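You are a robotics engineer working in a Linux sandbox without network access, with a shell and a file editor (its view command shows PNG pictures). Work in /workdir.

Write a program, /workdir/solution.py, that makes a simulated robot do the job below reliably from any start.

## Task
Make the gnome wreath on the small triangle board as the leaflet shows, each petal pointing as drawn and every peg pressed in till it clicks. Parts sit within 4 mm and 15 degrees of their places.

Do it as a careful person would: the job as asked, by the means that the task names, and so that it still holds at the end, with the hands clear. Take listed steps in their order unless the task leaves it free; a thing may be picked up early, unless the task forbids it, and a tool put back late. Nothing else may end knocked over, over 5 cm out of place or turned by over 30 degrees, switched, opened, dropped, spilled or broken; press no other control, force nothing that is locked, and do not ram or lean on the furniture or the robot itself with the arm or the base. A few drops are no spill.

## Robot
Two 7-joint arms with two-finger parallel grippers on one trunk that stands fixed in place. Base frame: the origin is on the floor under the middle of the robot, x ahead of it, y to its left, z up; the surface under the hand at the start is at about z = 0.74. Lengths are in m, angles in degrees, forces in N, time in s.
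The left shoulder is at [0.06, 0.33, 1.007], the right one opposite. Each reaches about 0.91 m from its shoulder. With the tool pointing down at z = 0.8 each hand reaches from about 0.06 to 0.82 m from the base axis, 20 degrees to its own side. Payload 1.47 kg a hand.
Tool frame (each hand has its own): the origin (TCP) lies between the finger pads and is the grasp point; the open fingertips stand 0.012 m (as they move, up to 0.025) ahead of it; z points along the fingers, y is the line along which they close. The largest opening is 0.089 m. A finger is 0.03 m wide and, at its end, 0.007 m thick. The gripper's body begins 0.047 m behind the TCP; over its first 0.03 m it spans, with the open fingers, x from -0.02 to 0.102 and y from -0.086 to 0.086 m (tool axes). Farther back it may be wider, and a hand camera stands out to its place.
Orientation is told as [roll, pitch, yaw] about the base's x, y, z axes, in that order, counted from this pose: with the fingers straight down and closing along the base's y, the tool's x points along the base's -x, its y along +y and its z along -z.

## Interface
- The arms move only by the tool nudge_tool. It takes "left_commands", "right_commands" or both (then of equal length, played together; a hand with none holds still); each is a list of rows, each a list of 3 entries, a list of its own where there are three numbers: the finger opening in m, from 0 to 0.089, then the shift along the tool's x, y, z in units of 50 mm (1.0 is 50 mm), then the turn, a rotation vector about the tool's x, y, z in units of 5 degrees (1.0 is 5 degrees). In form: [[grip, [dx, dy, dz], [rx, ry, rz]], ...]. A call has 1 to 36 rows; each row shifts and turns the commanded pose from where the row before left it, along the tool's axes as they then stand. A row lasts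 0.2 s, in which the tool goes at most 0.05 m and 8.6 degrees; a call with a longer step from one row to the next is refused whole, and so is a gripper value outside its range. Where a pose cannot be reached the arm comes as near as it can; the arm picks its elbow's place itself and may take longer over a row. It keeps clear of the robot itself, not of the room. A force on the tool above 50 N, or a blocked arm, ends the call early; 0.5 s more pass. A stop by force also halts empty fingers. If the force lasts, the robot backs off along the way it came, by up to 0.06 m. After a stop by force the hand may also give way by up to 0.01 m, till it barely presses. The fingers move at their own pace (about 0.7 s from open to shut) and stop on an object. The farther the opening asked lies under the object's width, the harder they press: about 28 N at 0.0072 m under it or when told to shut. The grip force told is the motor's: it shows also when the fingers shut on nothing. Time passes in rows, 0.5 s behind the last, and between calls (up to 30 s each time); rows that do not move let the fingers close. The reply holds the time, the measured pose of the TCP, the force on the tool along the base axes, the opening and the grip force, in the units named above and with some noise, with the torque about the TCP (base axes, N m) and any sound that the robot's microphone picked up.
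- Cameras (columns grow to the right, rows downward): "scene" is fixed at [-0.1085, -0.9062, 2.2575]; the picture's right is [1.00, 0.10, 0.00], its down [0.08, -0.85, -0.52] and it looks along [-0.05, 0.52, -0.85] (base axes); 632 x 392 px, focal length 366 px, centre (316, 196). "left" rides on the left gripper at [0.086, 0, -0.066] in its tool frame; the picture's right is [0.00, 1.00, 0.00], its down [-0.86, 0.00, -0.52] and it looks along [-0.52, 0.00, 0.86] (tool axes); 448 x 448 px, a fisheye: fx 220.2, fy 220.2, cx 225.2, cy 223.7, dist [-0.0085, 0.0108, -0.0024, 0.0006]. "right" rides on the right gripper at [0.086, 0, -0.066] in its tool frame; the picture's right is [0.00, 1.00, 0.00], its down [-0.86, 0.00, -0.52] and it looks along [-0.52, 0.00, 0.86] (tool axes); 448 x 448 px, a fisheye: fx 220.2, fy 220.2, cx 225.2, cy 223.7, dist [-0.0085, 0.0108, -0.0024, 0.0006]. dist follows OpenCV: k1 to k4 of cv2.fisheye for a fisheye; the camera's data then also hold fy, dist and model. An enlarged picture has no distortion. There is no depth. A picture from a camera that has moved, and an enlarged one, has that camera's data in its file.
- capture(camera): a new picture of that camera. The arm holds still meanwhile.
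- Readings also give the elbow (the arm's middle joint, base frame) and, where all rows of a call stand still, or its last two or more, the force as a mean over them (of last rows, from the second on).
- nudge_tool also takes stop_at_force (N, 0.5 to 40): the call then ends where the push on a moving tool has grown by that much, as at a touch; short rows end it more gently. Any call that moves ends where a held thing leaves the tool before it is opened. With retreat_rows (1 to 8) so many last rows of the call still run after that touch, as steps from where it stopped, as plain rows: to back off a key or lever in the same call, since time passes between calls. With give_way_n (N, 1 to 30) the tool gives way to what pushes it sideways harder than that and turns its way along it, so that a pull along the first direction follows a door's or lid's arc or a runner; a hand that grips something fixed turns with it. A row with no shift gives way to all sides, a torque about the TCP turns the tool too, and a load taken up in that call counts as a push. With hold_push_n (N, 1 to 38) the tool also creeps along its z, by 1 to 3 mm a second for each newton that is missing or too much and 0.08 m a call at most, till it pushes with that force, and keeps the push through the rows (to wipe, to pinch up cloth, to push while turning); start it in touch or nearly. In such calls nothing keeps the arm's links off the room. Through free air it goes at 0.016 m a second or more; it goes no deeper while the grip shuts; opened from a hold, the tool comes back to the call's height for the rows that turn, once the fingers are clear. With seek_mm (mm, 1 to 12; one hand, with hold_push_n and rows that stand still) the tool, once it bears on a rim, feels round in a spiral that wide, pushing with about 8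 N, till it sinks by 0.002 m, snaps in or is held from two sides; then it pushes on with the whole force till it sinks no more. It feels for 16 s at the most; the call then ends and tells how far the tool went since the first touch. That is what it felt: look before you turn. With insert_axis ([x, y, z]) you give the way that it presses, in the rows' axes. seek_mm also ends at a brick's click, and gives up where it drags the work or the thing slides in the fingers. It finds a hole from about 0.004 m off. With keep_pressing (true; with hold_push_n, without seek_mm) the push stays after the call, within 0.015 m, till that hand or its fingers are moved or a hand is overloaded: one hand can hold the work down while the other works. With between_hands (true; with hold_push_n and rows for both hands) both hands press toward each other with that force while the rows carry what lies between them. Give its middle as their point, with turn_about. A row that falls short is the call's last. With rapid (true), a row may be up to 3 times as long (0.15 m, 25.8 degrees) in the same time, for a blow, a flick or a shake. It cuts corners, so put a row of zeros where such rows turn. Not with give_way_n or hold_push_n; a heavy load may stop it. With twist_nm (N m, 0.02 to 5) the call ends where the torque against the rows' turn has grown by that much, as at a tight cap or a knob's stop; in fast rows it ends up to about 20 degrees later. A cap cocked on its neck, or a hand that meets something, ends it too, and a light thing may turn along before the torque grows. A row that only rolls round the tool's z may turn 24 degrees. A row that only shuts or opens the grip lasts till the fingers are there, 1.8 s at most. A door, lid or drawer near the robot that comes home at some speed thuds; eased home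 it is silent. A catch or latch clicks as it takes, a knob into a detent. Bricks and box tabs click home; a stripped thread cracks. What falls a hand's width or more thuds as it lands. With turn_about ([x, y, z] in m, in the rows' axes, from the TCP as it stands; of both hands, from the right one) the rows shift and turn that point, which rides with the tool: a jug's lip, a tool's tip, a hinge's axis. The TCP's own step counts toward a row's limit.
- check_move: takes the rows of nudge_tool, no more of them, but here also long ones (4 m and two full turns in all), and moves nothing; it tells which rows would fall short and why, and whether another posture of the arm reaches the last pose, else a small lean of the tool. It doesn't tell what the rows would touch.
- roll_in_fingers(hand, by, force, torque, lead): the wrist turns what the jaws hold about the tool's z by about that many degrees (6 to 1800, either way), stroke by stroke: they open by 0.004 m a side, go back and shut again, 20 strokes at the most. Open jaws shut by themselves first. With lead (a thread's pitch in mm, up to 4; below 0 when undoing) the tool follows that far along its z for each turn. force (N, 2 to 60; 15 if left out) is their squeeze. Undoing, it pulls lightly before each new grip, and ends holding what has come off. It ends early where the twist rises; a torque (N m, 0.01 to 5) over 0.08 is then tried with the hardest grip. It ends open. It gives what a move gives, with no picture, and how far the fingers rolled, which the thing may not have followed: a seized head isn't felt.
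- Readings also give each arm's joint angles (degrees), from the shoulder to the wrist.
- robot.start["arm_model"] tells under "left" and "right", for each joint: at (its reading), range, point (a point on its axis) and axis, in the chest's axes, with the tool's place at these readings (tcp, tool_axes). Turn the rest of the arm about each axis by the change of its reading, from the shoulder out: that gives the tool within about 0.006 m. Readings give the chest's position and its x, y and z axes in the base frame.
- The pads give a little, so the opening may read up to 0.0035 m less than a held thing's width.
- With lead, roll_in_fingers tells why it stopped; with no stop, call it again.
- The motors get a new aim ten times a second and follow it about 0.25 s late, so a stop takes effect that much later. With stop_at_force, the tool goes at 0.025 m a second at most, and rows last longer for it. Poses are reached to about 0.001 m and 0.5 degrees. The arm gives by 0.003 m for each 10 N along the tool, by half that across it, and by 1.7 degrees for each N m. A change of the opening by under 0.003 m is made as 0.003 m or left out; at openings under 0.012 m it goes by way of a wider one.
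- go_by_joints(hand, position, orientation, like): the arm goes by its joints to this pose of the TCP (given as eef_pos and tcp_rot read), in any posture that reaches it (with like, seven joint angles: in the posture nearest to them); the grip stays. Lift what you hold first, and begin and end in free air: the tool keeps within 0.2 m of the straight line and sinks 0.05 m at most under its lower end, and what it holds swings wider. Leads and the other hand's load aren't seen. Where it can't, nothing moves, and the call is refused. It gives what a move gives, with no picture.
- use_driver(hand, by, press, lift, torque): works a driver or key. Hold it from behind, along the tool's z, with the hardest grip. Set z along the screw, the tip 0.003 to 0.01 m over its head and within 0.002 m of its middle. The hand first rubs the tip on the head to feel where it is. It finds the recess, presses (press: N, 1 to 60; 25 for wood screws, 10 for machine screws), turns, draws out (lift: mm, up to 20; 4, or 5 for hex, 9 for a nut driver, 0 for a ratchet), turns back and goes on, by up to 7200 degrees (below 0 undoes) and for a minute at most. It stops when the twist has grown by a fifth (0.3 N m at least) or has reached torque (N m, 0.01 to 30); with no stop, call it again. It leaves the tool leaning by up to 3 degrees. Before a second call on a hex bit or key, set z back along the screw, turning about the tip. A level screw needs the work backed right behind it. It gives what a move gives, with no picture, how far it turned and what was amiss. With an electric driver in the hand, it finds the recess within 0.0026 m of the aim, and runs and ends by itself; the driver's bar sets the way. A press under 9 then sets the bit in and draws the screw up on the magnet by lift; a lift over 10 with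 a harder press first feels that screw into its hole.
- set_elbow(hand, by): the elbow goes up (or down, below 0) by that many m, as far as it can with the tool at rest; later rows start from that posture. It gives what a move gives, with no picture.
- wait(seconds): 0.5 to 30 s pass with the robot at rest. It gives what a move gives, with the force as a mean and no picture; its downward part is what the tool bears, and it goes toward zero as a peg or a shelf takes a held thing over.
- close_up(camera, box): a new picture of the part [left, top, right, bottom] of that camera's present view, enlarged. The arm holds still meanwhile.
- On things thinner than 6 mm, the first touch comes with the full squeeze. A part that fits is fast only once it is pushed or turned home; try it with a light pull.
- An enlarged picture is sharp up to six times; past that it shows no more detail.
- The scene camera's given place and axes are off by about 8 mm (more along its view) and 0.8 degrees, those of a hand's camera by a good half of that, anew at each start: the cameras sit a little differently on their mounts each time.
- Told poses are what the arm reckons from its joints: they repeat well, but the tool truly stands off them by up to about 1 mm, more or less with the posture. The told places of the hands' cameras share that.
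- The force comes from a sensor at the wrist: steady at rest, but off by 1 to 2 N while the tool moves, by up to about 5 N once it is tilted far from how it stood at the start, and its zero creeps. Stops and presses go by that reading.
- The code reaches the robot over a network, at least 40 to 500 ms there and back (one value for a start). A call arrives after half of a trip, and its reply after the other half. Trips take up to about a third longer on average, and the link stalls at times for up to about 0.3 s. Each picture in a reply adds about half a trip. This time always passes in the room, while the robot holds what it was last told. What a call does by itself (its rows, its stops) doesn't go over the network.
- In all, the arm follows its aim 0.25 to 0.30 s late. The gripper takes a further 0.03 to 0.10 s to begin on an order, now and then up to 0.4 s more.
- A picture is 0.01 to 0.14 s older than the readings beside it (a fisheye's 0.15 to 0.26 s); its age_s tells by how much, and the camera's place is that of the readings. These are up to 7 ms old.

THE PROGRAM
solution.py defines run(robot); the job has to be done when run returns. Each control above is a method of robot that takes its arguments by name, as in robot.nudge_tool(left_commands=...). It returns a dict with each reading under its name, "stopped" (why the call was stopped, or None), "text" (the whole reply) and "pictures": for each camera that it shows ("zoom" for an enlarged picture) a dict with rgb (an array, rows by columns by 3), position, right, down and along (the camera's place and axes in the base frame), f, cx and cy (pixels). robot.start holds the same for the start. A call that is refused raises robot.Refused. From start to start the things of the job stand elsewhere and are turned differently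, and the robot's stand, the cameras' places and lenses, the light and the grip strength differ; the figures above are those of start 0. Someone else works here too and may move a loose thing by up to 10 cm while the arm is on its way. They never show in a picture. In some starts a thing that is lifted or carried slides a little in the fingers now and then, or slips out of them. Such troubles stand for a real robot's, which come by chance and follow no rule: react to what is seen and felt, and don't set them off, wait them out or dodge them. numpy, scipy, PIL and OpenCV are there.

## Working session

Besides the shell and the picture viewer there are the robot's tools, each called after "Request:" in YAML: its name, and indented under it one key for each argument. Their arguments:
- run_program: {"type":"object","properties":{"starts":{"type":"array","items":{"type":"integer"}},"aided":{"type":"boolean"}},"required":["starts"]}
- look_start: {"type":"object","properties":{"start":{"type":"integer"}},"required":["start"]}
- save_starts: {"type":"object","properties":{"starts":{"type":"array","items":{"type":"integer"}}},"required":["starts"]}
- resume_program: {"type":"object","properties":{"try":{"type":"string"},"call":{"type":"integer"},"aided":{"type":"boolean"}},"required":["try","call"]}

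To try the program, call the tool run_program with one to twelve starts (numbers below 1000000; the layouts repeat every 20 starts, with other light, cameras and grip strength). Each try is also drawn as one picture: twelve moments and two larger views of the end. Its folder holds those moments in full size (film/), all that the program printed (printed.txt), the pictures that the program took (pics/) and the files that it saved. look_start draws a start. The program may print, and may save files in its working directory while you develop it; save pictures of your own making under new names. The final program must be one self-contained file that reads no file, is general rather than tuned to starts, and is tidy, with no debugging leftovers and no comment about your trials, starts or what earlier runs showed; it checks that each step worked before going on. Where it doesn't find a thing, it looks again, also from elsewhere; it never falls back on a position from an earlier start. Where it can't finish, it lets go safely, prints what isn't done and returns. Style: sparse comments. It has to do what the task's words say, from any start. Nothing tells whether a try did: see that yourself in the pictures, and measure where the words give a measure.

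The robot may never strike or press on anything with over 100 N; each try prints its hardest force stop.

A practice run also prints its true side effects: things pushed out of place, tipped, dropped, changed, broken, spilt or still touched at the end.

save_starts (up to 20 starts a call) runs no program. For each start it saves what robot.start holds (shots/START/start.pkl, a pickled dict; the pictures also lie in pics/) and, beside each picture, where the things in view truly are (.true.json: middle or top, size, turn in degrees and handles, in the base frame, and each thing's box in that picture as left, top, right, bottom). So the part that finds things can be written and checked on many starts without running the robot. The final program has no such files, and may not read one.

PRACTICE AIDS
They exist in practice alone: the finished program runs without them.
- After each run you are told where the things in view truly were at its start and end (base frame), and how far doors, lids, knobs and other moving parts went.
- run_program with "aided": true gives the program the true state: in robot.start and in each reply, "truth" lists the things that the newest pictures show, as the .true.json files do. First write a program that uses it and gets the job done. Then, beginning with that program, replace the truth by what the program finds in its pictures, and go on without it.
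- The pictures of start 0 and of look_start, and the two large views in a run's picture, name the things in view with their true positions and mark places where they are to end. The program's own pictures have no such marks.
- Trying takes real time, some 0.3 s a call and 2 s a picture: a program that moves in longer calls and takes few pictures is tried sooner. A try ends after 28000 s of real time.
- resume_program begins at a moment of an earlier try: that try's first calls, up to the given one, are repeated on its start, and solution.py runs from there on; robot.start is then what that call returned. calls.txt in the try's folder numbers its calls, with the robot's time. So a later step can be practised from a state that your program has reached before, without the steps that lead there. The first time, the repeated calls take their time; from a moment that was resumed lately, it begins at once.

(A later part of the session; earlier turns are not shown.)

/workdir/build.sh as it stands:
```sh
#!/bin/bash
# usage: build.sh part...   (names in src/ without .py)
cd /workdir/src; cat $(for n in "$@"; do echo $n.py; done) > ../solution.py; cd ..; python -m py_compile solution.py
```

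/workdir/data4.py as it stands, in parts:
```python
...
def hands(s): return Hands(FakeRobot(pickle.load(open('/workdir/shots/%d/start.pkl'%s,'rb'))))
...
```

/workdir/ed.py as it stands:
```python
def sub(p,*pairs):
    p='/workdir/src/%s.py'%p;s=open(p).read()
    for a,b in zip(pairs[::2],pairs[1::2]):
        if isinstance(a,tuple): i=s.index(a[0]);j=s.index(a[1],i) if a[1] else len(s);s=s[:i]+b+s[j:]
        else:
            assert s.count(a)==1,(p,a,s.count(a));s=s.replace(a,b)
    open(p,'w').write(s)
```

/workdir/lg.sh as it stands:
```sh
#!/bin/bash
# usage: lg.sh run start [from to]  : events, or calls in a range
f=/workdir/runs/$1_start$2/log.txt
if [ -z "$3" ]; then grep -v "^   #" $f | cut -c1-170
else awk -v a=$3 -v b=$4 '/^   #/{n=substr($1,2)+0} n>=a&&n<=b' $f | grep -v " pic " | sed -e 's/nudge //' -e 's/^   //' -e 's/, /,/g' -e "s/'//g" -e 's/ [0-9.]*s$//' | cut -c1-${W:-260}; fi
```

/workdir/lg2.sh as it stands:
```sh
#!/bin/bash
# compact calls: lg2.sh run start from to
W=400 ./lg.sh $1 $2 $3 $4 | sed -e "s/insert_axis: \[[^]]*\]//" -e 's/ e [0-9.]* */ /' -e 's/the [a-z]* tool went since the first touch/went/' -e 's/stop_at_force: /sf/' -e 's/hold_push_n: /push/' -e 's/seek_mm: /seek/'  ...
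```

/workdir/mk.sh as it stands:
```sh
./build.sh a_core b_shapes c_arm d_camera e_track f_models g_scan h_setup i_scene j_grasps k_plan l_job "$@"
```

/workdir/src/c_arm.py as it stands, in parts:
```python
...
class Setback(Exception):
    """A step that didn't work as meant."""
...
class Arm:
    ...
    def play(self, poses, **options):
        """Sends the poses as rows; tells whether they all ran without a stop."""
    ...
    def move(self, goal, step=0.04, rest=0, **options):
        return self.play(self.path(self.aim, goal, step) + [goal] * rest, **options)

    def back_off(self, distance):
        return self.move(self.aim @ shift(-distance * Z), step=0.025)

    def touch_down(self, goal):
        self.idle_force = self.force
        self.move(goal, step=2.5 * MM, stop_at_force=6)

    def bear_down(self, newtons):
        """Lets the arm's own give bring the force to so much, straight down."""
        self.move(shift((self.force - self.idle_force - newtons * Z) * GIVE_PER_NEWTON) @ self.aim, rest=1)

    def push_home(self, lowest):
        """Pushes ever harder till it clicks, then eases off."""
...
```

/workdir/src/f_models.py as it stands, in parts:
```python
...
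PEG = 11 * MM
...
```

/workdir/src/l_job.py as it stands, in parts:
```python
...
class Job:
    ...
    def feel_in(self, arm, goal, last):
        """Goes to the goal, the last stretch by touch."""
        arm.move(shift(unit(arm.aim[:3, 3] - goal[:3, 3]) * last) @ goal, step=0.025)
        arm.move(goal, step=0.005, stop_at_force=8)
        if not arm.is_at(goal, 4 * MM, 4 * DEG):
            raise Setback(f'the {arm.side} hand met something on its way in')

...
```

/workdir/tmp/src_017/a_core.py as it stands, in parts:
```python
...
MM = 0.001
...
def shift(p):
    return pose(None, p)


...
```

```bash
cd /workdir && for s in 19 10; do awk '/^PRESS|^TAMP/{n=0;p=1} /^===|^PICK|^INSPECT|^EXAM/{p=0} p{print}' runs/018_start$s/log.txt | grep -v " pic " | sed -e 's/nudge //' -e 's/^   //' -e 's/, /,/g' -e "s/'//g" -e 's/ [0-9.]*s$//' -e 's/q \[[^]]*\] e [0-9.]*//' -e "s/insert_axis: \[[^]]*\]//" -e 's/the [a-z]* tool went since the first touch/went/' -e 's/stop_at_force: /sf/' -e 's/0\.\([0-9]\)/.\1/g' | cut -c1-150; done | head -120
```

```text
PRESS left tilt 0 goal [ .5405 -.0527  .7984]
#121 191.9 l 22  [.541,-.0525,.8977] [.0,.0,-179.9] F [.1,.0,.3] w .0195    
BOARD .83 [.3,.3,-.0] mm [0,0,0] deg
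#123 193.3 l 3  [.5409,-.0531,.8373] [.0,.0,-179.9] F [.0,-.1,.1] w .028    
#124 194.9 l 5 {sf8} [.5416,-.0522,.8134] [.0,.1,-179.9] F [1.2,-.1,2.4] w .032    
#125 196.6 l 6 {sf6} [.5408,-.0526,.8065] [.0,.0,-179.9] F [.6,.9,1.5] w .032  {stopped in row 6 (left hand): "the force on the tool changed by as muc
#126 213.8 l 3 {hold_push_n: 10,seek_mm: 5,} [.5447,-.0471,.8063] [.1,-.4,179.9] F [-7.0,1.8,1.2] w .032  {went: [.0035,.0058,-.0001]}  
!! the brim didnt find its hole; trying again
#127 215.7 l 6  [.547,-.044,.8516] [-.3,-.2,179.9] F [-.4,-.2,.4] w .032    
#128 218.3 l 10  [.421,.0018,.9667] [54.8,4.4,177.4] F [1.1,-.1,.3] w .032    
#129 221.2 r 11  [.4205,-.1885,1.0303] [-.1,6.2,-9.3] F [.0,.2,-.3] w .0888    
#131 223.9 l 10  [.4206,.0007,.9677] [31.0,48.0,129.2] F [.8,-.1,.6] w .032    
#133 226.7 l 10  [.4201,.0007,.9684] [-39.3,42.4,39.4] F [1.0,.0,.2] w .032    
#135 229.4 r 9  [.3606,-.5402,1.0512] [.0,.0,-9.1] F [-.5,.4,-.4] w .0888    
PRESS right tilt 5 goal [ .5281 -.047   .7978]
#237 436.3 r 21  [.528,-.0471,.8977] [-5.3,.7,179.4] F [.1,.6,.0] w .02    
BOARD .85 [-1.4,1.6,-.0] mm [0,0,0] deg
#239 437.7 r 3  [.5264,-.0454,.8364] [-5.2,.4,179.5] F [-.1,.6,.3] w .02    
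#240 439.5 r 5 {sf8} [.5263,-.0459,.8162] [-5.2,.3,179.5] F [-.6,.4,.8] w .0317  {stopped in row 5 (right hand): "the force on the tool changed by as 
!! the right hand met something on its way in; trying again
#241 441.3 r 6  [.5268,-.0452,.8665] [-5.2,.4,179.5] F [.0,.5,-.1] w .032    
#242 444.0 r 10  [.42,-.0,.9694] [-55.2,4.2,-177.2] F [.1,.2,.2] w .032    
#243 446.9 l 11  [.4199,.1871,1.03] [-.5,6.0,89.7] F [1.0,.2,.9] w .0888    
#245 449.6 r 10  [.4202,.0005,.9701] [-3.9,47.8,-129.0] F [-.1,.2,.1] w .032    
#247 452.4 r 10  [.4195,.0001,.9696] [39.6,42.3,-39.3] F [.2,.3,.1] w .032    
#249 455.0 l 9  [.3594,.5408,1.0507] [-.2,.2,9.1] F [.0,.0,.3] w .0888    
PRESS right tilt 3 goal [ .5257 -.0448  .8019]
#250 462.3 r 22  [.5263,-.0446,.9018] [-1.3,3.3,178.7] F [.1,.2,-.1] w .032    
BOARD .85 [.0,.1,-.0] mm [0,0,0] deg
#252 463.9 r 3  [.5255,-.0443,.8406] [-1.3,3.3,178.7] F [-.3,.4,-.2] w .032    
#253 465.5 r 5 {sf8} [.5253,-.0449,.8151] [-1.3,3.3,178.7] F [-.1,.4,-.1] w .032    
#254 467.4 r 6 {sf6} [.5262,-.0451,.8035] [-1.3,3.1,179.2] F [-.5,-1.0,4.3] w .032    
#255 468.4 r 2  [.5265,-.0449,.8033] [-1.2,3.3,179.3] F [-.8,-2.4,7.9] w .032    
#256 469.4 r 2  [.5265,-.0448,.8022] [-.9,3.3,179.2] F [-3.4,-3.4,12.6] w .032  {heard: snap}  
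#257 47.5 r 2  [.5262,-.0451,.8022] [-1.0,3.3,179.3] F [1.1,-.4,5.2] w .032    
#258 471.9 r 3  [.525,-.0459,.8003] [-1.6,2.8,178.8] F [-.1,.5,.2] w .0432    
#259 473.1 r 3  [.5213,-.0479,.86] [-1.6,2.9,178.8] F [-.2,.7,-.2] w .0432    
PRESS left tilt 1 goal [ .5461 -.0883  .7976]
#277 513.2 l 16  [.5461,-.0878,.8971] [1.7,-.7,101.0] F [-.5,.1,.4] w .0248    
BOARD .87 [-.3,.4,-.0] mm [0,0,0] deg
#279 515.3 l 3  [.5463,-.088,.8363] [1.8,-.8,101.5] F [-.7,.3,.1] w .0403    
#280 516.9 l 5 {sf8} [.5469,-.0884,.8114] [1.7,-.7,101.5] F [-.2,.1,.5] w .0413    
#281 518.6 l 6 {sf6} [.547,-.0888,.807] [1.8,-.8,101.5] F [-.6,.2,1.0] w .0413  {stopped in row 6 (left hand): "the force on the tool changed by as mu
#282 523.3 l 3 {hold_push_n: 10,seek_mm: 5,} [.5431,-.0874,.7958] [1.3,-.2,101.0] F [.1,.1,1.3] w .0408  {went: [-.004,.0012,-.0111],heard: snap,stopp
#283 524.8 l 3  [.5431,-.0875,.7958] [1.3,-.2,101.0] F [-.3,.1,.7] w .0525    
#284 526.0 l 3  [.5444,-.0874,.856] [1.3,-.2,101.1] F [-.4,.3,.5] w .0525    
PRESS left tilt 3 goal [.5661 .0285 .7942]
#301 559.6 l 17  [.5657,.0283,.8947] [-.1,4.0,9.0] F [.2,.1,.3] w .0131    
BOARD .83 [.1,-.3,-.0] mm [0,0,0] deg
#303 561.0 l 3  [.566,.0273,.8336] [-.1,4.0,9.0] F [.0,.2,.5] w .0131    
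#304 562.8 l 6 {sf8} [.5666,.028,.8079] [-.1,3.9,9.0] F [-.3,-.1,.5] w .0131    
#305 564.6 l 6 {sf6} [.5663,.0283,.7953] [-.1,3.9,9.0] F [-.5,.9,2.9] w .0168    
#306 565.7 l 2  [.5666,.0282,.7948] [-.1,3.8,9.0] F [-2.1,1.8,7.3] w .0168    
#307 566.7 l 2  [.5666,.0281,.7948] [-.2,3.7,9.1] F [-4.1,3.3,14.6] w .0168    
#308 567.8 l 2  [.5661,.0269,.7941] [-.3,3.6,89.9] F [-7.5,3.2,2.8] w .0173  {heard: snap}  
#309 568.8 l 2  [.5661,.0269,.7941] [-.4,3.8,89.9] F [1.6,-2.1,5.5] w .0168    
#310 57.6 l 3  [.5661,.0268,.7942] [-.4,3.7,89.9] F [.4,.1,.5] w .028    
#311 571.9 l 3  [.5642,.0339,.8497] [.2,4.1,89.9] F [-.2,.2,.1] w .028    
#312 573.7 l 6  [.5647,.0375,.8998] [.1,4.1,9.0] F [.1,.1,.2] w .028    
PRESS left tilt 4 goal [ .544  -.0049  .7946]
#348 643.0 l 17  [.544,-.0047,.8944] [-.3,3.9,89.0] F [-.2,.5,.5] w .0208    
BOARD .82 [-.2,.3,-.0] mm [0,0,0] deg
#350 644.3 l 3  [.5436,-.0046,.8332] [-.2,3.9,89.5] F [-.3,.2,.2] w .0208    
#351 646.0 l 5 {sf8} [.5436,-.0046,.8085] [.2,3.8,9.1] F [-.3,-.2,.7] w .0208    
#352 647.8 l 6 {sf6} [.5435,-.0044,.7957] [.2,4.3,89.6] F [-.7,-.2,2.7] w .0253    
#353 649.2 l 3  [.5434,-.0033,.7947] [.1,4.3,89.6] F [-.3,-.1,.5] w .036    
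#354 65.5 l 3  [.5431,.0004,.8548] [.1,4.4,89.6] F [-.5,.4,.3] w .036    
TAMP red petal
#355 654.7 l 18  [.543,-.0095,.8687] [.0,.0,-18.0] F [-.3,.0,.7] w .0    
LAST .62 [-1.4,-.0,.0] mm [0,0,-1] deg
#357 656.0 l 2  [.5432,-.01,.8412] [-.1,.0,179.3] F [-.4,.0,.5] w .0    
#358 657.6 l 5 {sf8} [.5417,-.0098,.8212] [-.1,.0,179.3] F [-.4,.1,.9] w .0    
#359 659.8 l 7 {sf6} [.5421,-.0096,.8117] [-.1,.0,179.4] F [-.2,-.1,.5] w .0  {heard: snap,stopped in row 7 (left hand): "the force on the tool change
#360 661.2 l 3  [.5418,-.0094,.8617] [.0,.0,179.3] F [.2,.0,.6] w .0    
PRESS left tilt 0 goal [ .5895 -.0038  .7966]
#423 795.7 l 13  [.5893,-.004,.8957] [-.2,-.2,89.6] F [-.2,.4,.4] w .0216    
BOARD .77 [-.5,-.3,-.0] mm [0,0,0] deg
#425 797.1 l 3  [.5895,-.0046,.8361] [-.3,-.2,89.6] F [-.2,.3,.4] w .0216    
#426 798.9 l 6 {sf8} [.5886,-.0039,.8104] [.3,-.3,89.6] F [-.5,.4,.1] w .0216    
#427 80.7 l 6 {sf6} [.5886,-.003,.8041] [.3,-.4,89.6] F [-.3,.9,.9] w .0216  {stopped in row 6 (left hand): "the force on the tool changed by as much 
#428 803.5 l 3 {hold_push_n: 10,seek_mm: 5,} [.5878,-.0022,.7943] [-.2,-.3,89.7] F [-.7,-.1,2.0] w .0264  {went: [-.0012,.0009,-.0098],stopped in row 
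#429 805.0 l 3  [.5881,-.0023,.7934] [-.2,-.3,89.7] F [-.3,.1,.7] w .0371    
#430 806.2 l 3  [.5879,-.0022,.8546] [-.2,-.3,89.7] F [-.1,.0,.2] w .0371    
TAMP red petal
#431 81.5 l 18  [.588,-.0088,.8691] [.3,-.2,179.8] F [-.4,.4,.8] w .0    
LAST .52 [-1.8,-.5,-.0] mm [0,0,-5] deg
#433 811.6 l 2  [.5869,-.0093,.8407] [.0,-.2,175.3] F [-.5,.4,.9] w .0    
#434 813.1 l 4 {sf8} [.5861,-.0083,.8211] [.0,-.2,174.8] F [-.1,.4,.9] w .0    
#435 815.0 l 7 {sf6} [.5867,-.0095,.8121] [.0,-.1,174.9] F [-.4,-.1,1.7] w .0  {stopped in row 7 (left hand): "the force on the tool changed by as muc
#436 816.1 l 2  [.5869,-.0096,.812] [.2,.0,174.8] F [-1.5,.1,6.2] w .0    
#437 817.1 l 2  [.5866,-.0098,.8109] [.2,.1,174.8] F [-5.6,2.8,12.9] w .0  {heard: snap}  
#438 818.1 l 2  [.5866,-.0098,.8109] [.2,.1,174.8] F [-1.2,-.2,6.3] w .0    
#439 819.2 l 2  [.5853,-.0083,.857] [.0,-.1,174.9] F [-.4,.5,.0] w .0    
PRESS left tilt 2 goal [.5467 .1355 .8   ]
#455 852.4 l 14  [.5463,.1358,.9003] [1.6,-2.1,103.8] F [-.4,.3,.4] w .0211    
BOARD .80 [-.4,.1,-.0] mm [0,0,0] deg
#457 854.7 l 3  [.546,.1358,.8394] [1.8,-2.1,104.2] F [-.4,.5,-.1] w .0352    
#458 857.3 l 6 {sf8} [.546,.1361,.8135] [1.8,-2.1,104.2] F [-.4,.0,.4] w .0352    
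#459 859.1 l 6 {sf6} [.5453,.136,.8087] [1.8,-2.1,104.2] F [-.5,.1,.6] w .0352  {stopped in row 5 (left hand): "the force on the tool changed by as mu
#460 862.0 l 3 {hold_push_n: 10,seek_mm: 5,} [.5432,.1365,.7993] [.7,-1.8,104.2] F [-.6,.1,.8] w .0352  {went: [-.0016,.001,-.0089],heard: snap,stoppe
#461 863.4 l 3  [.5435,.1365,.7993] [1.1,-2.0,104.2] F [-.2,.8,.4] w .0496    
#462 864.6 l 3  [.5452,.1356,.8589] [1.1,-2.0,104.2] F [-.5,.6,.4] w .0496    
PRESS left tilt 8 goal [ .5399 -.0466  .8286]
#490 918.0 l 12  [.5402,-.047,.9277] [.1,7.8,-149.9] F [-.5,-.1,.2] w .0136    
BOARD .80 [-2.3,-.5,-.0] mm [0,0,-1] deg
#492 919.5 l 3  [.5388,-.0475,.8676] [-.1,8.2,-15.9] F [-.6,-.2,.1] w .0136    
#493 921.4 l 6 {sf8} [.5372,-.0471,.8431] [-.2,8.2,-15.9] F [-.5,-.2,.6] w .0136    
#494 923.2 l 6 {sf6} [.5373,-.0469,.8299] [-.2,8.0,-15.9] F [-2.5,-.4,2.4] w .0136    
#495 924.2 l 2  [.5377,-.0469,.8286] [-.1,7.9,-15.9] F [-2.8,1.0,5.7] w .0136    
#496 925.2 l 2  [.5378,-.0471,.8285] [.0,7.8,-15.8] F [-4.2,3.0,12.7] w .0136    
#497 926.3 l 2  [.538,-.0473,.8282] [.2,7.5,-15.8] F [-7.0,5.1,2.2] w .0136    
#498 927.4 l 2  [.538,-.0472,.8281] [.4,7.5,-15.6] F [-7.1,6.6,26.8] w .0136    
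#499 928.4 l 2  [.538,-.0469,.8279] [.7,7.5,-15.6] F [-7.1,6.8,31.9] w .0136    
#500 929.4 l 2  [.538,-.0466,.8276] [.9,7.3,-15.6] F [-8.6,8.3,38.2] w .0136  {heard: snap}  
#501 93.5 l 2  [.5378,-.0465,.8278] [1.0,7.7,-15.6] F [3.5,-3.6,13.5] w .0136    
#502 932.3 l 3  [.538,-.0462,.8284] [1.3,7.7,-15.5] F [.0,-.3,1.3] w .0253    
#503 933.6 l 3  [.5248,-.0463,.8756] [.2,7.9,-15.6] F [-.5,-.2,-.1] w .0253    
#504 937.6 l 17  [.3584,.54,1.0512] [.1,-.8,89.7] F [-.6,.1,.4] w .0253    
#505 939.3 go_by l 0  [.3599,.5398,1.0503] [.0,.0,89.7] F [-.5,.2,.8] w .0253    
#506 942.5 r 13  [.5402,-.0943,.9087] [.0,.1,-1.0] F [-.2,.7,-.1] w .0888    
```

```bash
cd /workdir && export OMP_NUM_THREADS=1 OPENBLAS_NUM_THREADS=1 && cat > e1.py <<'E'
from ed import sub
sub('c_arm',"np.array([0.15, 0.15, 0.4])","np.array([0.3, 0.3, 0.5])",
("    def push_home(","    def set_opening"),'''    def push_home(self, goal, most=38):
        """Pushes down ever harder till it clicks, but only gently while well above the goal."""
        clicks = self.hands.clicks
        self.touch_down(goal)
        for _ in range(12):
            push, height = (self.force - self.idle_force)[2], (self.T - goal)[2, 3] / MM
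            limit = min(most, np.interp(height, (5, 7, 16, 20), (most, 15, 15, -5)))
            if self.hands.clicks > clicks or height < -6 or push > limit:
                break
            self.bear_down(min(push + 9, 44))
        if push > 3:
            self.bear_down(0)
        self.aim = self.T

''')
sub('l_job',("        goal = scene.board @ G\n","        part.state, part.T = 'loose', shift((arm.T - goal)"),'''        goal, most = scene.board @ G, 38 if arm.grasp.firm else 6

        def is_on_rim():
            return self.hands.clicks == clicks and (arm.T - goal)[2, 3] > 6 * MM

        arm.move(shift(0.03 * Z) @ goal, step=0.025)
        arm.push_home(goal, most)
        if is_on_rim() and len(self.failures) > 1 and (arm.T - goal)[2, 3] < PEG + 5 * MM:
            arm.play([arm.aim] * 3, hold_push_n=10, seek_mm=5, insert_axis=(-goal[2, :3]).tolist())
            if self.hands.clicks == clicks:
                arm.push_home(shift((arm.T - goal)[:3, 3] * [1, 1, 0]) @ goal, most)
        if is_on_rim():
            raise Setback(f"the {part.kind} didn't find its hole")
''',("                self.feel_in(arm, shift(0.012 * Z) @ part.T @ G, 0.02)","                arm.back_off(0.05)\n        return"),'''                arm.move(shift(0.025 * Z) @ part.T @ G, step=0.025)
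                arm.push_home(part.T @ G)
''')
E
python e1.py; ./mk.sh dev_log dev_job && python -c "import solution" && rm -f log.txt rec.pkl
```

```text
(no output)
```

Request:
run_program:
  starts: [20,23,25,27,31,35,22,24]

```text
start 20: the program ran to its end; ended at 396 s after 224 calls; force stops 0; side effects: gn white5 is still touched; picture: runs/019_start20/film.png
truly, at the start (base frame, m): white peg petal middle [0.343, -0.216, 0.768], turned -81.0 degrees; white peg petal middle [0.409, -0.3, 0.782], turned -90.0 degrees; white peg petal middle [0.463, -0.3, 0.782], turned -90.0 degrees; white peg petal middle [0.517, -0.3, 0.782], turned -90.0 degrees; white peg petal middle [0.571, -0.3, 0.782], turned -90.0 degrees; white peg petal middle [0.667, -0.236, 0.761], turned 121.0 degrees; white peg petal middle [0.382, -0.407, 0.782], turned -90.0 degrees; white peg petal middle [0.436, -0.407, 0.782], turned -90.0 degrees; white peg petal middle [0.49, -0.407, 0.782], turned -90.0 degrees; white peg petal middle [0.544, -0.407, 0.782], turned -90.0 degrees; white peg petal middle [0.598, -0.407, 0.782], turned -90.0 degrees; red peg petal middle [0.37, 0.37, 0.782], turned -90.0 degrees; red peg petal middle [0.43, 0.37, 0.782], turned -90.0 degrees; red peg petal middle [0.49, 0.37, 0.782], turned -90.0 degrees; red peg petal middle [0.55, 0.37, 0.782], turned -90.0 degrees; red peg petal middle [0.665, 0.361, 0.761], turned -66.0 degrees
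truly, at the end (base frame, m): white peg petal middle [0.489, -0.185, 0.781], turned -90.0 degrees; white peg petal middle [0.409, -0.3, 0.782], turned -90.0 degrees; white peg petal middle [0.463, -0.3, 0.782], turned -90.0 degrees; white peg petal middle [0.517, -0.3, 0.782], turned -90.0 degrees; white peg petal middle [0.571, -0.3, 0.782], turned -90.0 degrees; white peg petal middle [0.42, 0.001, 0.97], turned 164.0 degrees; white peg petal middle [0.382, -0.407, 0.782], turned -90.0 degrees; white peg petal middle [0.436, -0.407, 0.782], turned -90.0 degrees; white peg petal middle [0.49, -0.407, 0.782], turned -90.0 degrees; white peg petal middle [0.544, -0.407, 0.782], turned -90.0 degrees; white peg petal middle [0.598, -0.407, 0.782], turned -90.0 degrees; red peg petal middle [0.37, 0.37, 0.782], turned -90.0 degrees; red peg petal middle [0.43, 0.37, 0.782], turned -90.0 degrees; red peg petal middle [0.49, 0.37, 0.782], turned -90.0 degrees; red peg petal middle [0.55, 0.37, 0.782], turned -90.0 degrees; red peg petal middle [0.666, 0.361, 0.761], turned -67.0 degrees
#209 nudge_tool was refused (row 2 steps farther than a row can; nothing moved)
#209 nudge_tool was refused (row 2 steps farther than a row can; nothing moved)
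#209 nudge_tool was refused (row 2 steps farther than a row can; nothing moved)
#209 nudge_tool was refused (row 2 steps farther than a row can; nothing moved)
#209 nudge_tool was refused (row 2 steps farther than a row can; nothing moved)
#209 nudge_tool was refused (row 2 steps farther than a row can; nothing moved)
#209 nudge_tool was refused (row 2 steps farther than a row can; nothing moved)
#209 nudge_tool was refused (row 2 steps farther than a row can; nothing moved)
#209 nudge_tool was refused (row 2 steps farther than a row can; nothing moved)
#209 nudge_tool was refused (row 2 steps farther than a row can; nothing moved)
#209 nudge_tool was refused (row 2 steps farther than a row can; nothing moved)
#209 nudge_tool was refused (row 2 steps farther than a row can; nothing moved)
#209 nudge_tool was refused (row 2 steps farther than a row can; nothing moved)
#209 nudge_tool was refused (row 2 steps farther than a row can; nothing moved)
#209 nudge_tool was refused (row 2 steps farther than a row can; nothing moved)
too many setbacks

start 23: the program ran to its end; ended at 401 s after 208 calls; force stops 0; side effects: gn white10 is still touched; picture: runs/019_start23/film.png
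truly, at the start (base frame, m): white peg petal middle [0.355, -0.25, 0.782], turned -90.0 degrees; white peg petal middle [0.409, -0.25, 0.782], turned -90.0 degrees; white peg petal middle [0.463, -0.25, 0.782], turned -90.0 degrees; white peg petal middle [0.517, -0.25, 0.782], turned -90.0 degrees; white peg petal middle [0.571, -0.25, 0.782], turned -90.0 degrees; white peg petal middle [0.654, -0.354, 0.748], turned 108.0 degrees; white peg petal middle [0.382, -0.357, 0.782], turned -90.0 degrees; white peg petal middle [0.436, -0.357, 0.782], turned -90.0 degrees; white peg petal middle [0.49, -0.357, 0.782], turned -90.0 degrees; white peg petal middle [0.544, -0.357, 0.782], turned -90.0 degrees; white peg petal middle [0.549, -0.142, 0.766], turned 149.0 degrees; red peg petal middle [0.37, 0.42, 0.782], turned -90.0 degrees; red peg petal middle [0.43, 0.42, 0.782], turned -90.0 degrees; red peg petal middle [0.49, 0.42, 0.782], turned -90.0 degrees; red peg petal middle [0.55, 0.42, 0.782], turned -90.0 degrees; red peg petal middle [0.664, 0.443, 0.749], turned -155.0 degrees
truly, at the end (base frame, m): white peg petal middle [0.355, -0.25, 0.782], turned -90.0 degrees; white peg petal middle [0.409, -0.25, 0.782], turned -90.0 degrees; white peg petal middle [0.463, -0.25, 0.782], turned -90.0 degrees; white peg petal middle [0.517, -0.25, 0.782], turned -90.0 degrees; white peg petal middle [0.571, -0.25, 0.782], turned -90.0 degrees; white peg petal middle [0.445, -0.125, 0.781], turned -90.0 degrees; white peg petal middle [0.382, -0.357, 0.782], turned -90.0 degrees; white peg petal middle [0.436, -0.357, 0.782], turned -90.0 degrees; white peg petal middle [0.49, -0.357, 0.782], turned -90.0 degrees; white peg petal middle [0.544, -0.357,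 0.782], turned -90.0 degrees; white peg petal middle [0.421, 0.0, 0.969], turned 165.0 degrees; red peg petal middle [0.37, 0.42, 0.782], turned -90.0 degrees; red peg petal middle [0.43, 0.42, 0.782], turned -90.0 degrees; red peg petal middle [0.49, 0.42, 0.782], turned -90.0 degrees; red peg petal middle [0.55, 0.42, 0.782], turned -90.0 degrees; red peg petal middle [0.664, 0.443, 0.749], turned -155.0 degrees
#193 nudge_tool was refused (row 2 steps farther than a row can; nothing moved)
#193 nudge_tool was refused (row 2 steps farther than a row can; nothing moved)
#193 nudge_tool was refused (row 2 steps farther than a row can; nothing moved)
#193 nudge_tool was refused (row 2 steps farther than a row can; nothing moved)
#193 nudge_tool was refused (row 2 steps farther than a row can; nothing moved)
#193 nudge_tool was refused (row 2 steps farther than a row can; nothing moved)
#193 nudge_tool was refused (row 2 steps farther than a row can; nothing moved)
#193 nudge_tool was refused (row 2 steps farther than a row can; nothing moved)
#193 nudge_tool was refused (row 2 steps farther than a row can; nothing moved)
#193 nudge_tool was refused (row 2 steps farther than a row can; nothing moved)
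#193 nudge_tool was refused (row 2 steps farther than a row can; nothing moved)
#193 nudge_tool was refused (row 2 steps farther than a row can; nothing moved)
#193 nudge_tool was refused (row 2 steps farther than a row can; nothing moved)
#193 nudge_tool was refused (row 2 steps farther than a row can; nothing moved)
#193 nudge_tool was refused (row 2 steps farther than a row can; nothing moved)
too many setbacks

start 25: the program ran to its end; ended at 236 s after 145 calls; force stops 0; side effects: gn white7 is still touched; picture: runs/019_start25/film.png
truly, at the start (base frame, m): white peg petal middle [0.255, -0.3, 0.782], turned -90.0 degrees; white peg petal middle [0.309, -0.3, 0.782], turned -90.0 degrees; white peg petal middle [0.363, -0.3, 0.782], turned -90.0 degrees; white peg petal middle [0.417, -0.3, 0.782], turned -90.0 degrees; white peg petal middle [0.539, -0.227, 0.761], turned 159.0 degrees; white peg petal middle [0.583, -0.373, 0.744], turned -106.0 degrees; white peg petal middle [0.282, -0.407, 0.782], turned -90.0 degrees; white peg petal middle [0.335, -0.2, 0.768], turned -176.0 degrees; white peg petal middle [0.39, -0.407, 0.782], turned -90.0 degrees; white peg petal middle [0.444, -0.407, 0.782], turned -90.0 degrees; white peg petal middle [0.498, -0.407, 0.782], turned -90.0 degrees; red peg petal middle [0.27, 0.37, 0.782], turned -90.0 degrees; red peg petal middle [0.33, 0.37, 0.782], turned -90.0 degrees; red peg petal middle [0.39, 0.37, 0.782], turned -90.0 degrees; red peg petal middle [0.45, 0.37, 0.782], turned -90.0 degrees; red peg petal middle [0.551, 0.401, 0.761], turned 4.0 degrees
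truly, at the end (base frame, m): white peg petal middle [0.255, -0.3, 0.782], turned -90.0 degrees; white peg petal middle [0.309, -0.3, 0.782], turned -90.0 degrees; white peg petal middle [0.363, -0.3, 0.782], turned -90.0 degrees; white peg petal middle [0.417, -0.3, 0.782], turned -90.0 degrees; white peg petal middle [0.539, -0.227, 0.761], turned 159.0 degrees; white peg petal middle [0.583, -0.373, 0.744], turned -106.0 degrees; white peg petal middle [0.282, -0.407, 0.782], turned -90.0 degrees; white peg petal middle [0.443, 0.016, 0.951], turned -153.0 degrees; white peg petal middle [0.39, -0.407, 0.782], turned -90.0 degrees; white peg petal middle [0.444, -0.407, 0.782], turned -90.0 degrees; white peg petal middle [0.498, -0.407, 0.782], turned -90.0 degrees; red peg petal middle [0.27, 0.37, 0.782], turned -90.0 degrees; red peg petal middle [0.33, 0.37, 0.782], turned -90.0 degrees; red peg petal middle [0.39, 0.37, 0.782], turned -90.0 degrees; red peg petal middle [0.45, 0.37, 0.782], turned -90.0 degrees; red peg petal middle [0.551, 0.401, 0.761], turned 4.0 degrees
#130 nudge_tool was refused (row 1 steps farther than a row can; nothing moved)
#130 nudge_tool was refused (row 1 steps farther than a row can; nothing moved)
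#130 nudge_tool was refused (row 1 steps farther than a row can; nothing moved)
#130 nudge_tool was refused (row 1 steps farther than a row can; nothing moved)
#130 nudge_tool was refused (row 1 steps farther than a row can; nothing moved)
#130 nudge_tool was refused (row 1 steps farther than a row can; nothing moved)
#130 nudge_tool was refused (row 1 steps farther than a row can; nothing moved)
#130 nudge_tool was refused (row 1 steps farther than a row can; nothing moved)
#130 nudge_tool was refused (row 1 steps farther than a row can; nothing moved)
#130 nudge_tool was refused (row 1 steps farther than a row can; nothing moved)
#130 nudge_tool was refused (row 1 steps farther than a row can; nothing moved)
#130 nudge_tool was refused (row 1 steps farther than a row can; nothing moved)
#130 nudge_tool was refused (row 1 steps farther than a row can; nothing moved)
#130 nudge_tool was refused (row 1 steps farther than a row can; nothing moved)
#130 nudge_tool was refused (row 1 steps farther than a row can; nothing moved)
too many setbacks

start 27: the program ran to its end; ended at 2422 s after 1233 calls; force stops 1, the hardest at 50 N; side effects: gn board tipped; gn red3 is still touched; picture: runs/019_start27/film.png
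truly, at the start (base frame, m): white peg petal middle [0.255, -0.25, 0.782], turned -90.0 degrees; white peg petal middle [0.309, -0.25, 0.782], turned -90.0 degrees; white peg petal middle [0.363, -0.25, 0.782], turned -90.0 degrees; white peg petal middle [0.417, -0.25, 0.782], turned -90.0 degrees; white peg petal middle [0.535, -0.238, 0.769], turned -169.0 degrees; white peg petal middle [0.415, -0.167, 0.768], turned -179.0 degrees; white peg petal middle [0.282, -0.357, 0.782], turned -90.0 degrees; white peg petal middle [0.336, -0.357, 0.782], turned -90.0 degrees; white peg petal middle [0.39, -0.357, 0.782], turned -90.0 degrees; white peg petal middle [0.444, -0.357, 0.782], turned -90.0 degrees; white peg petal middle [0.547, -0.364, 0.763], turned -25.0 degrees; red peg petal middle [0.275, 0.492, 0.749], turned -47.0 degrees; red peg petal middle [0.33, 0.42, 0.782], turned -90.0 degrees; red peg petal middle [0.39, 0.42, 0.782], turned -90.0 degrees; red peg petal middle [0.45, 0.42, 0.782], turned -90.0 degrees; red peg petal middle [0.51, 0.42, 0.782], turned -90.0 degrees
truly, at the end (base frame, m): white peg petal middle [0.199, -0.051, 0.778], turned -124.0 degrees; white peg petal middle [0.264, -0.111, 0.779], turned -124.0 degrees; white peg petal middle [0.295, -0.165, 0.777], turned -143.0 degrees; white peg petal middle [0.26, -0.157, 0.779], turned -124.0 degrees; white peg petal middle [0.217, -0.142, 0.779], turned -124.0 degrees; white peg petal middle [0.158, -0.072, 0.778], turned -126.0 degrees; white peg petal middle [0.308, -0.125, 0.78], turned -124.0 degrees; white peg petal middle [0.231, -0.025, 0.779], turned -124.0 degrees; white peg petal middle [0.228, -0.087, 0.779], turned -124.0 degrees; white peg petal middle [0.188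, -0.108, 0.778], turned -124.0 degrees; white peg petal middle [0.32, -0.085, 0.78], turned -126.0 degrees; red peg petal middle [0.28, 0.126, 0.752], turned 113.0 degrees; red peg petal middle [0.325, 0.093, 0.779], turned -129.0 degrees; red peg petal middle [0.359, 0.07, 0.779], turned -121.0 degrees; red peg petal middle [0.42, 0.0, 0.969], turned 1.0 degrees; red peg petal middle [0.364, 0.115, 0.779], turned -124.0 degrees
#155 the white petal didn't find its hole
#409 the white petal slipped out
#438 the fingers didn't close on the white petal as meant
#471 the white petal slipped out
#693 the white petal slipped out
#808 the red petal didn't find its hole
#987 the pompom didn't find its hole
#1084 the right hand didn't get where it was sent
#1088 the red petal isn't where it was
#1107 the fingers didn't close on the red petal as meant
#1126 the fingers didn't close on the red petal as meant
#1229 nudge_tool was refused (row 2 steps farther than a row can; nothing moved)
#1229 nudge_tool was refused (row 2 steps farther than a row can; nothing moved)
#1229 nudge_tool was refused (row 2 steps farther than a row can; nothing moved)
#1229 nudge_tool was refused (row 2 steps farther than a row can; nothing moved)
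too many setbacks

start 31: the program ran to its end; ended at 2454 s after 1075 calls; force stops 0; side effects: none; picture: runs/019_start31/film.png
truly, at the start (base frame, m): white peg petal middle [0.355, -0.35, 0.782], turned -90.0 degrees; white peg petal middle [0.409, -0.35, 0.782], turned -90.0 degrees; white peg petal middle [0.53, -0.261, 0.768], turned 13.0 degrees; white peg petal middle [0.517, -0.35, 0.782], turned -90.0 degrees; white peg petal middle [0.571, -0.35, 0.782], turned -90.0 degrees; white peg petal middle [0.696, -0.314, 0.759], turned -67.0 degrees; white peg petal middle [0.382, -0.457, 0.782], turned -90.0 degrees; white peg petal middle [0.436, -0.457, 0.782], turned -90.0 degrees; white peg petal middle [0.49, -0.457, 0.782], turned -90.0 degrees; white peg petal middle [0.544, -0.457, 0.782], turned -90.0 degrees; white peg petal middle [0.653, -0.455, 0.761], turned -143.0 degrees; red peg petal middle [0.37, 0.32, 0.782], turned -90.0 degrees; red peg petal middle [0.43, 0.32, 0.782], turned -90.0 degrees; red peg petal middle [0.49, 0.32, 0.782], turned -90.0 degrees; red peg petal middle [0.55, 0.32, 0.782], turned -90.0 degrees; red peg petal middle [0.658, 0.315, 0.749], turned 125.0 degrees
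truly, at the end (base frame, m): white peg petal middle [0.418, -0.172, 0.781], turned -89.0 degrees; white peg petal middle [0.529, -0.224, 0.781], turned -89.0 degrees; white peg petal middle [0.442, -0.225, 0.781], turned -87.0 degrees; white peg petal middle [0.572, -0.211, 0.781], turned -89.0 degrees; white peg petal middle [0.507, -0.185, 0.781], turned -89.0 degrees; white peg petal middle [0.696, -0.314, 0.759], turned -67.0 degrees; white peg petal middle [0.538, -0.131, 0.781], turned -89.0 degrees; white peg petal middle [0.55, -0.171, 0.781], turned -89.0 degrees; white peg petal middle [0.397, -0.213, 0.781], turned -89.0 degrees; white peg petal middle [0.462, -0.185, 0.781], turned -89.0 degrees; white peg petal middle [0.485, -0.237, 0.781], turned -89.0 degrees; red peg petal middle [0.37, 0.32, 0.782], turned -90.0 degrees; red peg petal middle [0.43, 0.32, 0.782], turned -91.0 degrees; red peg petal middle [0.49, 0.32, 0.782], turned -91.0 degrees; red peg petal middle [0.55, 0.32, 0.782], turned -91.0 degrees; red peg petal middle [0.658, 0.315, 0.749], turned 125.0 degrees
#1060 Giving up: too many tries at a white petal.
#1075 Not pressed in: 1 x white petal, 2 x red petal, 3 x red petal, 1 x pompom, 1 x snowflake

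start 35: the program ran to its end; ended at 2344 s after 1127 calls; force stops 0; side effects: none; picture: runs/019_start35/film.png
truly, at the start (base frame, m): white peg petal middle [0.305, -0.25, 0.782], turned -90.0 degrees; white peg petal middle [0.359, -0.25, 0.782], turned -90.0 degrees; white peg petal middle [0.358, -0.152, 0.768], turned -165.0 degrees; white peg petal middle [0.438, -0.221, 0.773], turned -103.0 degrees; white peg petal middle [0.516, -0.168, 0.768], turned 0.0 degrees; white peg petal middle [0.619, -0.278, 0.759], turned 57.0 degrees; white peg petal middle [0.262, -0.33, 0.763], turned -143.0 degrees; white peg petal middle [0.386, -0.357, 0.782], turned -90.0 degrees; white peg petal middle [0.44, -0.357, 0.782], turned -90.0 degrees; white peg petal middle [0.505, -0.273, 0.768], turned 32.0 degrees; white peg petal middle [0.548, -0.357, 0.782], turned -90.0 degrees; red peg petal middle [0.32, 0.42, 0.782], turned -90.0 degrees; red peg petal middle [0.38, 0.42, 0.782], turned -90.0 degrees; red peg petal middle [0.44, 0.42, 0.782], turned -90.0 degrees; red peg petal middle [0.5, 0.42, 0.782], turned -90.0 degrees; red peg petal middle [0.565, 0.444, 0.768], turned 119.0 degrees
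truly, at the end (base frame, m): white peg petal middle [0.477, -0.029, 0.781], turned -90.0 degrees; white peg petal middle [0.357, -0.07, 0.781], turned -90.0 degrees; white peg petal middle [0.423, -0.135, 0.781], turned -90.0 degrees; white peg petal middle [0.511, -0.109, 0.781], turned -90.0 degrees; white peg petal middle [0.38, -0.123, 0.781], turned -89.0 degrees; white peg petal middle [0.401, -0.083, 0.781], turned -89.0 degrees; white peg petal middle [0.368, -0.03, 0.781], turned -91.0 degrees; white peg petal middle [0.489, -0.069, 0.781], turned -90.0 degrees; white peg petal middle [0.467, -0.122, 0.781], turned -90.0 degrees; white peg petal middle [0.335, -0.11, 0.781], turned -89.0 degrees; white peg petal middle [0.445, -0.083, 0.781], turned -90.0 degrees; red peg petal middle [0.375, 0.121, 0.781], turned -88.0 degrees; red peg petal middle [0.467, 0.121, 0.781], turned -88.0 degrees; red peg petal middle [0.445, 0.161, 0.781], turned -90.0 degrees; red peg petal middle [0.399, 0.161, 0.781], turned -90.0 degrees; red peg petal middle [0.42, 0.121, 0.781], turned -88.0 degrees
#537 the nose didn't find its hole
#833 the pompom didn't find its hole
#965 the snowflake slipped out
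#1127 The wreath is done.

start 22: the program ran to its end; ended at 2923 s after 1375 calls; force stops 0; side effects: gn white8 is still touched; picture: runs/019_start22/film.png
truly, at the start (base frame, m): white peg petal middle [0.305, -0.35, 0.782], turned -90.0 degrees; white peg petal middle [0.359, -0.35, 0.782], turned -90.0 degrees; white peg petal middle [0.413, -0.35, 0.782], turned -90.0 degrees; white peg petal middle [0.548, -0.258, 0.768], turned -2.0 degrees; white peg petal middle [0.462, -0.268, 0.768], turned 177.0 degrees; white peg petal middle [0.627, -0.342, 0.765], turned -176.0 degrees; white peg petal middle [0.332, -0.457, 0.782], turned -90.0 degrees; white peg petal middle [0.386, -0.457, 0.782], turned -90.0 degrees; white peg petal middle [0.44, -0.457, 0.782], turned -90.0 degrees; white peg petal middle [0.494, -0.457, 0.782], turned -90.0 degrees; white peg petal middle [0.548, -0.457, 0.782], turned -90.0 degrees; red peg petal middle [0.301, 0.374, 0.768], turned -46.0 degrees; red peg petal middle [0.38, 0.32, 0.782], turned -90.0 degrees; red peg petal middle [0.44, 0.32, 0.782], turned -90.0 degrees; red peg petal middle [0.5, 0.32, 0.782], turned -90.0 degrees; red peg petal middle [0.599, 0.335, 0.763], turned -132.0 degrees
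truly, at the end (base frame, m): white peg petal middle [0.483, -0.138, 0.781], turned -91.0 degrees; white peg petal middle [0.407, -0.19, 0.781], turned -91.0 degrees; white peg petal middle [0.451, -0.19, 0.781], turned -91.0 degrees; white peg petal middle [0.432, -0.242, 0.781], turned -85.0 degrees; white peg petal middle [0.344, -0.217, 0.781], turned -85.0 degrees; white peg petal middle [0.472, -0.231, 0.781], turned -91.0 degrees; white peg petal middle [0.363, -0.177, 0.781], turned -90.0 degrees; white peg petal middle [0.494, -0.178, 0.781], turned -91.0 degrees; white peg petal middle [0.087, 0.057, 0.144], turned -61.0 degrees; white peg petal middle [0.517, -0.218, 0.781], turned -90.0 degrees; white peg petal middle [0.385, -0.23, 0.781], turned -90.0 degrees; red peg petal middle [0.301, 0.374, 0.768], turned -45.0 degrees; red peg petal middle [0.38, 0.32, 0.782], turned -91.0 degrees; red peg petal middle [0.44, 0.32, 0.782], turned -91.0 degrees; red peg petal middle [0.5, 0.32, 0.782], turned -91.0 degrees; red peg petal middle [0.6, 0.335, 0.763], turned -132.0 degrees
#266 the white petal slipped out
#506 the white petal slipped out
#1360 Giving up: too many tries at a white petal.
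#1375 Not pressed in: 1 x white petal, 2 x red petal, 3 x red petal, 1 x pompom, 1 x snowflake

start 24: the program ran to its end; ended at 106 s after 59 calls; force stops 0; side effects: none; picture: runs/019_start24/film.png
truly, at the start (base frame, m): white peg petal middle [0.255, -0.3, 0.782], turned -90.0 degrees; white peg petal middle [0.309, -0.3, 0.782], turned -90.0 degrees; white peg petal middle [0.599, -0.399, 0.759], turned -114.0 degrees; white peg petal middle [0.417, -0.3, 0.782], turned -90.0 degrees; white peg petal middle [0.471, -0.3, 0.782], turned -90.0 degrees; white peg petal middle [0.579, -0.251, 0.761], turned 148.0 degrees; white peg petal middle [0.282, -0.407, 0.782], turned -90.0 degrees; white peg petal middle [0.336, -0.407, 0.782], turned -90.0 degrees; white peg petal middle [0.39, -0.407, 0.782], turned -90.0 degrees; white peg petal middle [0.444, -0.407, 0.782], turned -90.0 degrees; white peg petal middle [0.498, -0.407, 0.782], turned -90.0 degrees; red peg petal middle [0.27, 0.37, 0.782], turned -90.0 degrees; red peg petal middle [0.33, 0.37, 0.782], turned -90.0 degrees; red peg petal middle [0.39, 0.37, 0.782], turned -90.0 degrees; red peg petal middle [0.45, 0.37, 0.782], turned -90.0 degrees; red peg petal middle [0.581, 0.403, 0.757], turned 67.0 degrees
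truly, at the end (base frame, m): white peg petal middle [0.255, -0.3, 0.782], turned -90.0 degrees; white peg petal middle [0.309, -0.3, 0.782], turned -90.0 degrees; white peg petal middle [0.599, -0.399, 0.759], turned -114.0 degrees; white peg petal middle [0.417, -0.3, 0.782], turned -90.0 degrees; white peg petal middle [0.471, -0.3, 0.782], turned -90.0 degrees; white peg petal middle [0.579, -0.251, 0.761], turned 148.0 degrees; white peg petal middle [0.282, -0.407, 0.782], turned -90.0 degrees; white peg petal middle [0.336, -0.407, 0.782], turned -90.0 degrees; white peg petal middle [0.39, -0.407, 0.782], turned -90.0 degrees; white peg petal middle [0.444, -0.407, 0.782], turned -90.0 degrees; white peg petal middle [0.498, -0.407, 0.782], turned -90.0 degrees; red peg petal middle [0.27, 0.37, 0.782], turned -90.0 degrees; red peg petal middle [0.33, 0.37, 0.782], turned -90.0 degrees; red peg petal middle [0.39, 0.37, 0.782], turned -90.0 degrees; red peg petal middle [0.45, 0.37, 0.782], turned -90.0 degrees; red peg petal middle [0.581, 0.403, 0.757], turned 67.0 degrees
#59 Giving up: too few of the board's holes are seen.
#59 Not pressed in: 5 x white petal, 4 x white petal, 1 x brim, 1 x nose, 2 x white petal, 2 x red petal, 3 x red petal, 1 x pompom, 1 x snowflake
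```

```bash
cd /workdir; for s in 20 23 25; do ./lg.sh 019 $s | grep -v refused | tail -6 | cut -c1-140; done; Q=1 ./lg2.sh 019 20 203 209 | grep -v refused; Q=1 ./lg2.sh 019 25 126 130 | grep -v refused
```

```text
PICK white petal loose [ 0.666 -0.234  0.76 ] right p2 w17/33 at[-4, 0, 11] z[-0.4, 0.0, 0.9] tilt 4 skew 0
LAST 0.69 [-0.0, 0.6, 0.0] mm [0, 0, 0] deg
INSPECT 0.56 w12.9 [0.7, -0.1, -1.5] mm [0, -5, 0] deg
HANDOVER from right p1 w11/27 at[48, 10, 33] z[-0.2, 1.0, -0.1] tilts 45 45
INSPECT 0.63 w4.0 [-0.6, 0.5, -0.9] mm [0, -1, 0] deg
HANDOVER from left p0 w17/33 at[-5, 0, 6] z[0.0, 0.0, -1.0] tilts 68 68
PICK white petal loose [ 0.548 -0.142  0.767] right p2 w17/33 at[-4, 0, 11] z[-0.4, 0.0, 0.9] tilt 8 skew 0
LAST 0.72 [0.7, -0.7, 0.0] mm [0, 0, 0] deg
INSPECT 0.57 w12.9 [1.3, 0.0, -0.6] mm [0, -2, 0] deg
HANDOVER from right p1 w11/27 at[48, 10, 33] z[-0.2, 1.0, -0.1] tilts 45 45
INSPECT 0.63 w3.9 [-0.1, 0.6, -0.5] mm [0, -2, 0] deg
HANDOVER from left p0 w17/33 at[-5, 0, 6] z[0.0, 0.0, -1.0] tilts 68 68
HANDOVER from right p0 w17/33 at[-5, 0, 6] z[0.0, 0.0, -1.0] tilts 68 68
HANDOVER from right p0 w17/33 at[-5, 0, 6] z[0.0, 0.0, -1.0] tilts 68 68
HANDOVER from right p0 w17/33 at[-5, 0, 6] z[0.0, 0.0, -1.0] tilts 68 68
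HANDOVER from right p0 w17/33 at[-5, 0, 6] z[0.0, 0.0, -1.0] tilts 68 68
HANDOVER from right p0 w17/33 at[-5, 0, 6] z[0.0, 0.0, -1.0] tilts 68 68
HANDOVER from right p0 w17/33 at[-5, 0, 6] z[0.0, 0.0, -1.0] tilts 68 68
#203 381.3 r 6  [.4705,-.0399,.9498] [-31.1,-65.1,166.3] F [.8,.5,.4] w.0327 q [8,32,3,93,52,99,31] 
#204 383.6 r 8 {sf8} [.445,-.0121,.9353] [-31.0,-65.1,166.3] F [.5,.4,.2] w.0327 q [10,30,4,99,54,94,30] 
#205 385.1 r 3  [.4454,-.0125,.9352] [-31.1,-65.2,165.9] F [.2,.1,.5] w.0165 q [10,29,4,100,54,94,30] 
#206 386.7 l 3  [.4349,.0014,.9907] [4.0,68.6,51.4] F [-.8,-.1,.2] w.0221 q [-5,26,26,100,49,91,-125] 
#207 388.0 l 3  [.4733,.043,1.0128] [4.0,68.5,51.4] F [-.8,.1,.0] w.0221 q [-8,29,24,91,46,99,-123] 
#208 389.7 l 5  [.5364,.1117,1.0488] [3.9,68.5,51.3] F [-.9,-.1,.0] w.0221 q [-11,40,22,68,42,112,-117] 
#209 392.9 l 12  [.3591,.5402,1.0496] [.1,.1,90.1] F [-.6,.0,.1] w.0221 q [-33,-22,-1,125,0,77,-124] 
#126 224.3 r 10  [.4199,.0006,.9708] [-31.0,47.9,-129.0] F [-.1,.9,.7] w.0041 q [20,-6,6,137,75,49,-91] 
#128 227.4 r 10  [.4203,.0005,.9704] [-55.0,4.2,-177.0] F [-.3,.9,.7] w.0041 q [19,-6,7,137,75,50,-32] 
#130 230.5 l 10  [.36,.5401,1.0507] [-.1,.2,90.0] F [-.6,-.3,-.3] w.0888 q [-24,-22,-9,124,-3,77,-121] 
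INSPECT 0.60 w4.1 [4.8,.5,2.3] mm [0,-4,0] deg
HANDOVER from right p0 w17/33 at[-5,0,6] z[.0,.0,-1.0] tilts 68 68
HANDOVER from right p0 w17/33 at[-5,0,6] z[.0,.0,-1.0] tilts 68 68
HANDOVER from right p0 w17/33 at[-5,0,6] z[.0,.0,-1.0] tilts 68 68
HANDOVER from right p0 w17/33 at[-5,0,6] z[.0,.0,-1.0] tilts 68 68
HANDOVER from right p0 w17/33 at[-5,0,6] z[.0,.0,-1.0] tilts 68 68
HANDOVER from right p0 w17/33 at[-5,0,6] z[.0,.0,-1.0] tilts 68 68
HANDOVER from right p0 w17/33 at[-5,0,6] z[.0,.0,-1.0] tilts 68 68
HANDOVER from right p0 w17/33 at[-5,0,6] z[.0,.0,-1.0] tilts 68 68
HANDOVER from right p0 w17/33 at[-5,0,6] z[.0,.0,-1.0] tilts 68 68
HANDOVER from right p0 w17/33 at[-5,0,6] z[.0,.0,-1.0] tilts 68 68
HANDOVER from right p0 w17/33 at[-5,0,6] z[.0,.0,-1.0] tilts 68 68
HANDOVER from right p0 w17/33 at[-5,0,6] z[.0,.0,-1.0] tilts 68 68
HANDOVER from right p0 w17/33 at[-5,0,6] z[.0,.0,-1.0] tilts 68 68
HANDOVER from right p0 w17/33 at[-5,0,6] z[.0,.0,-1.0] tilts 68 68
HANDOVER from right p0 w17/33 at[-5,0,6] z[.0,.0,-1.0] tilts 68 68
```

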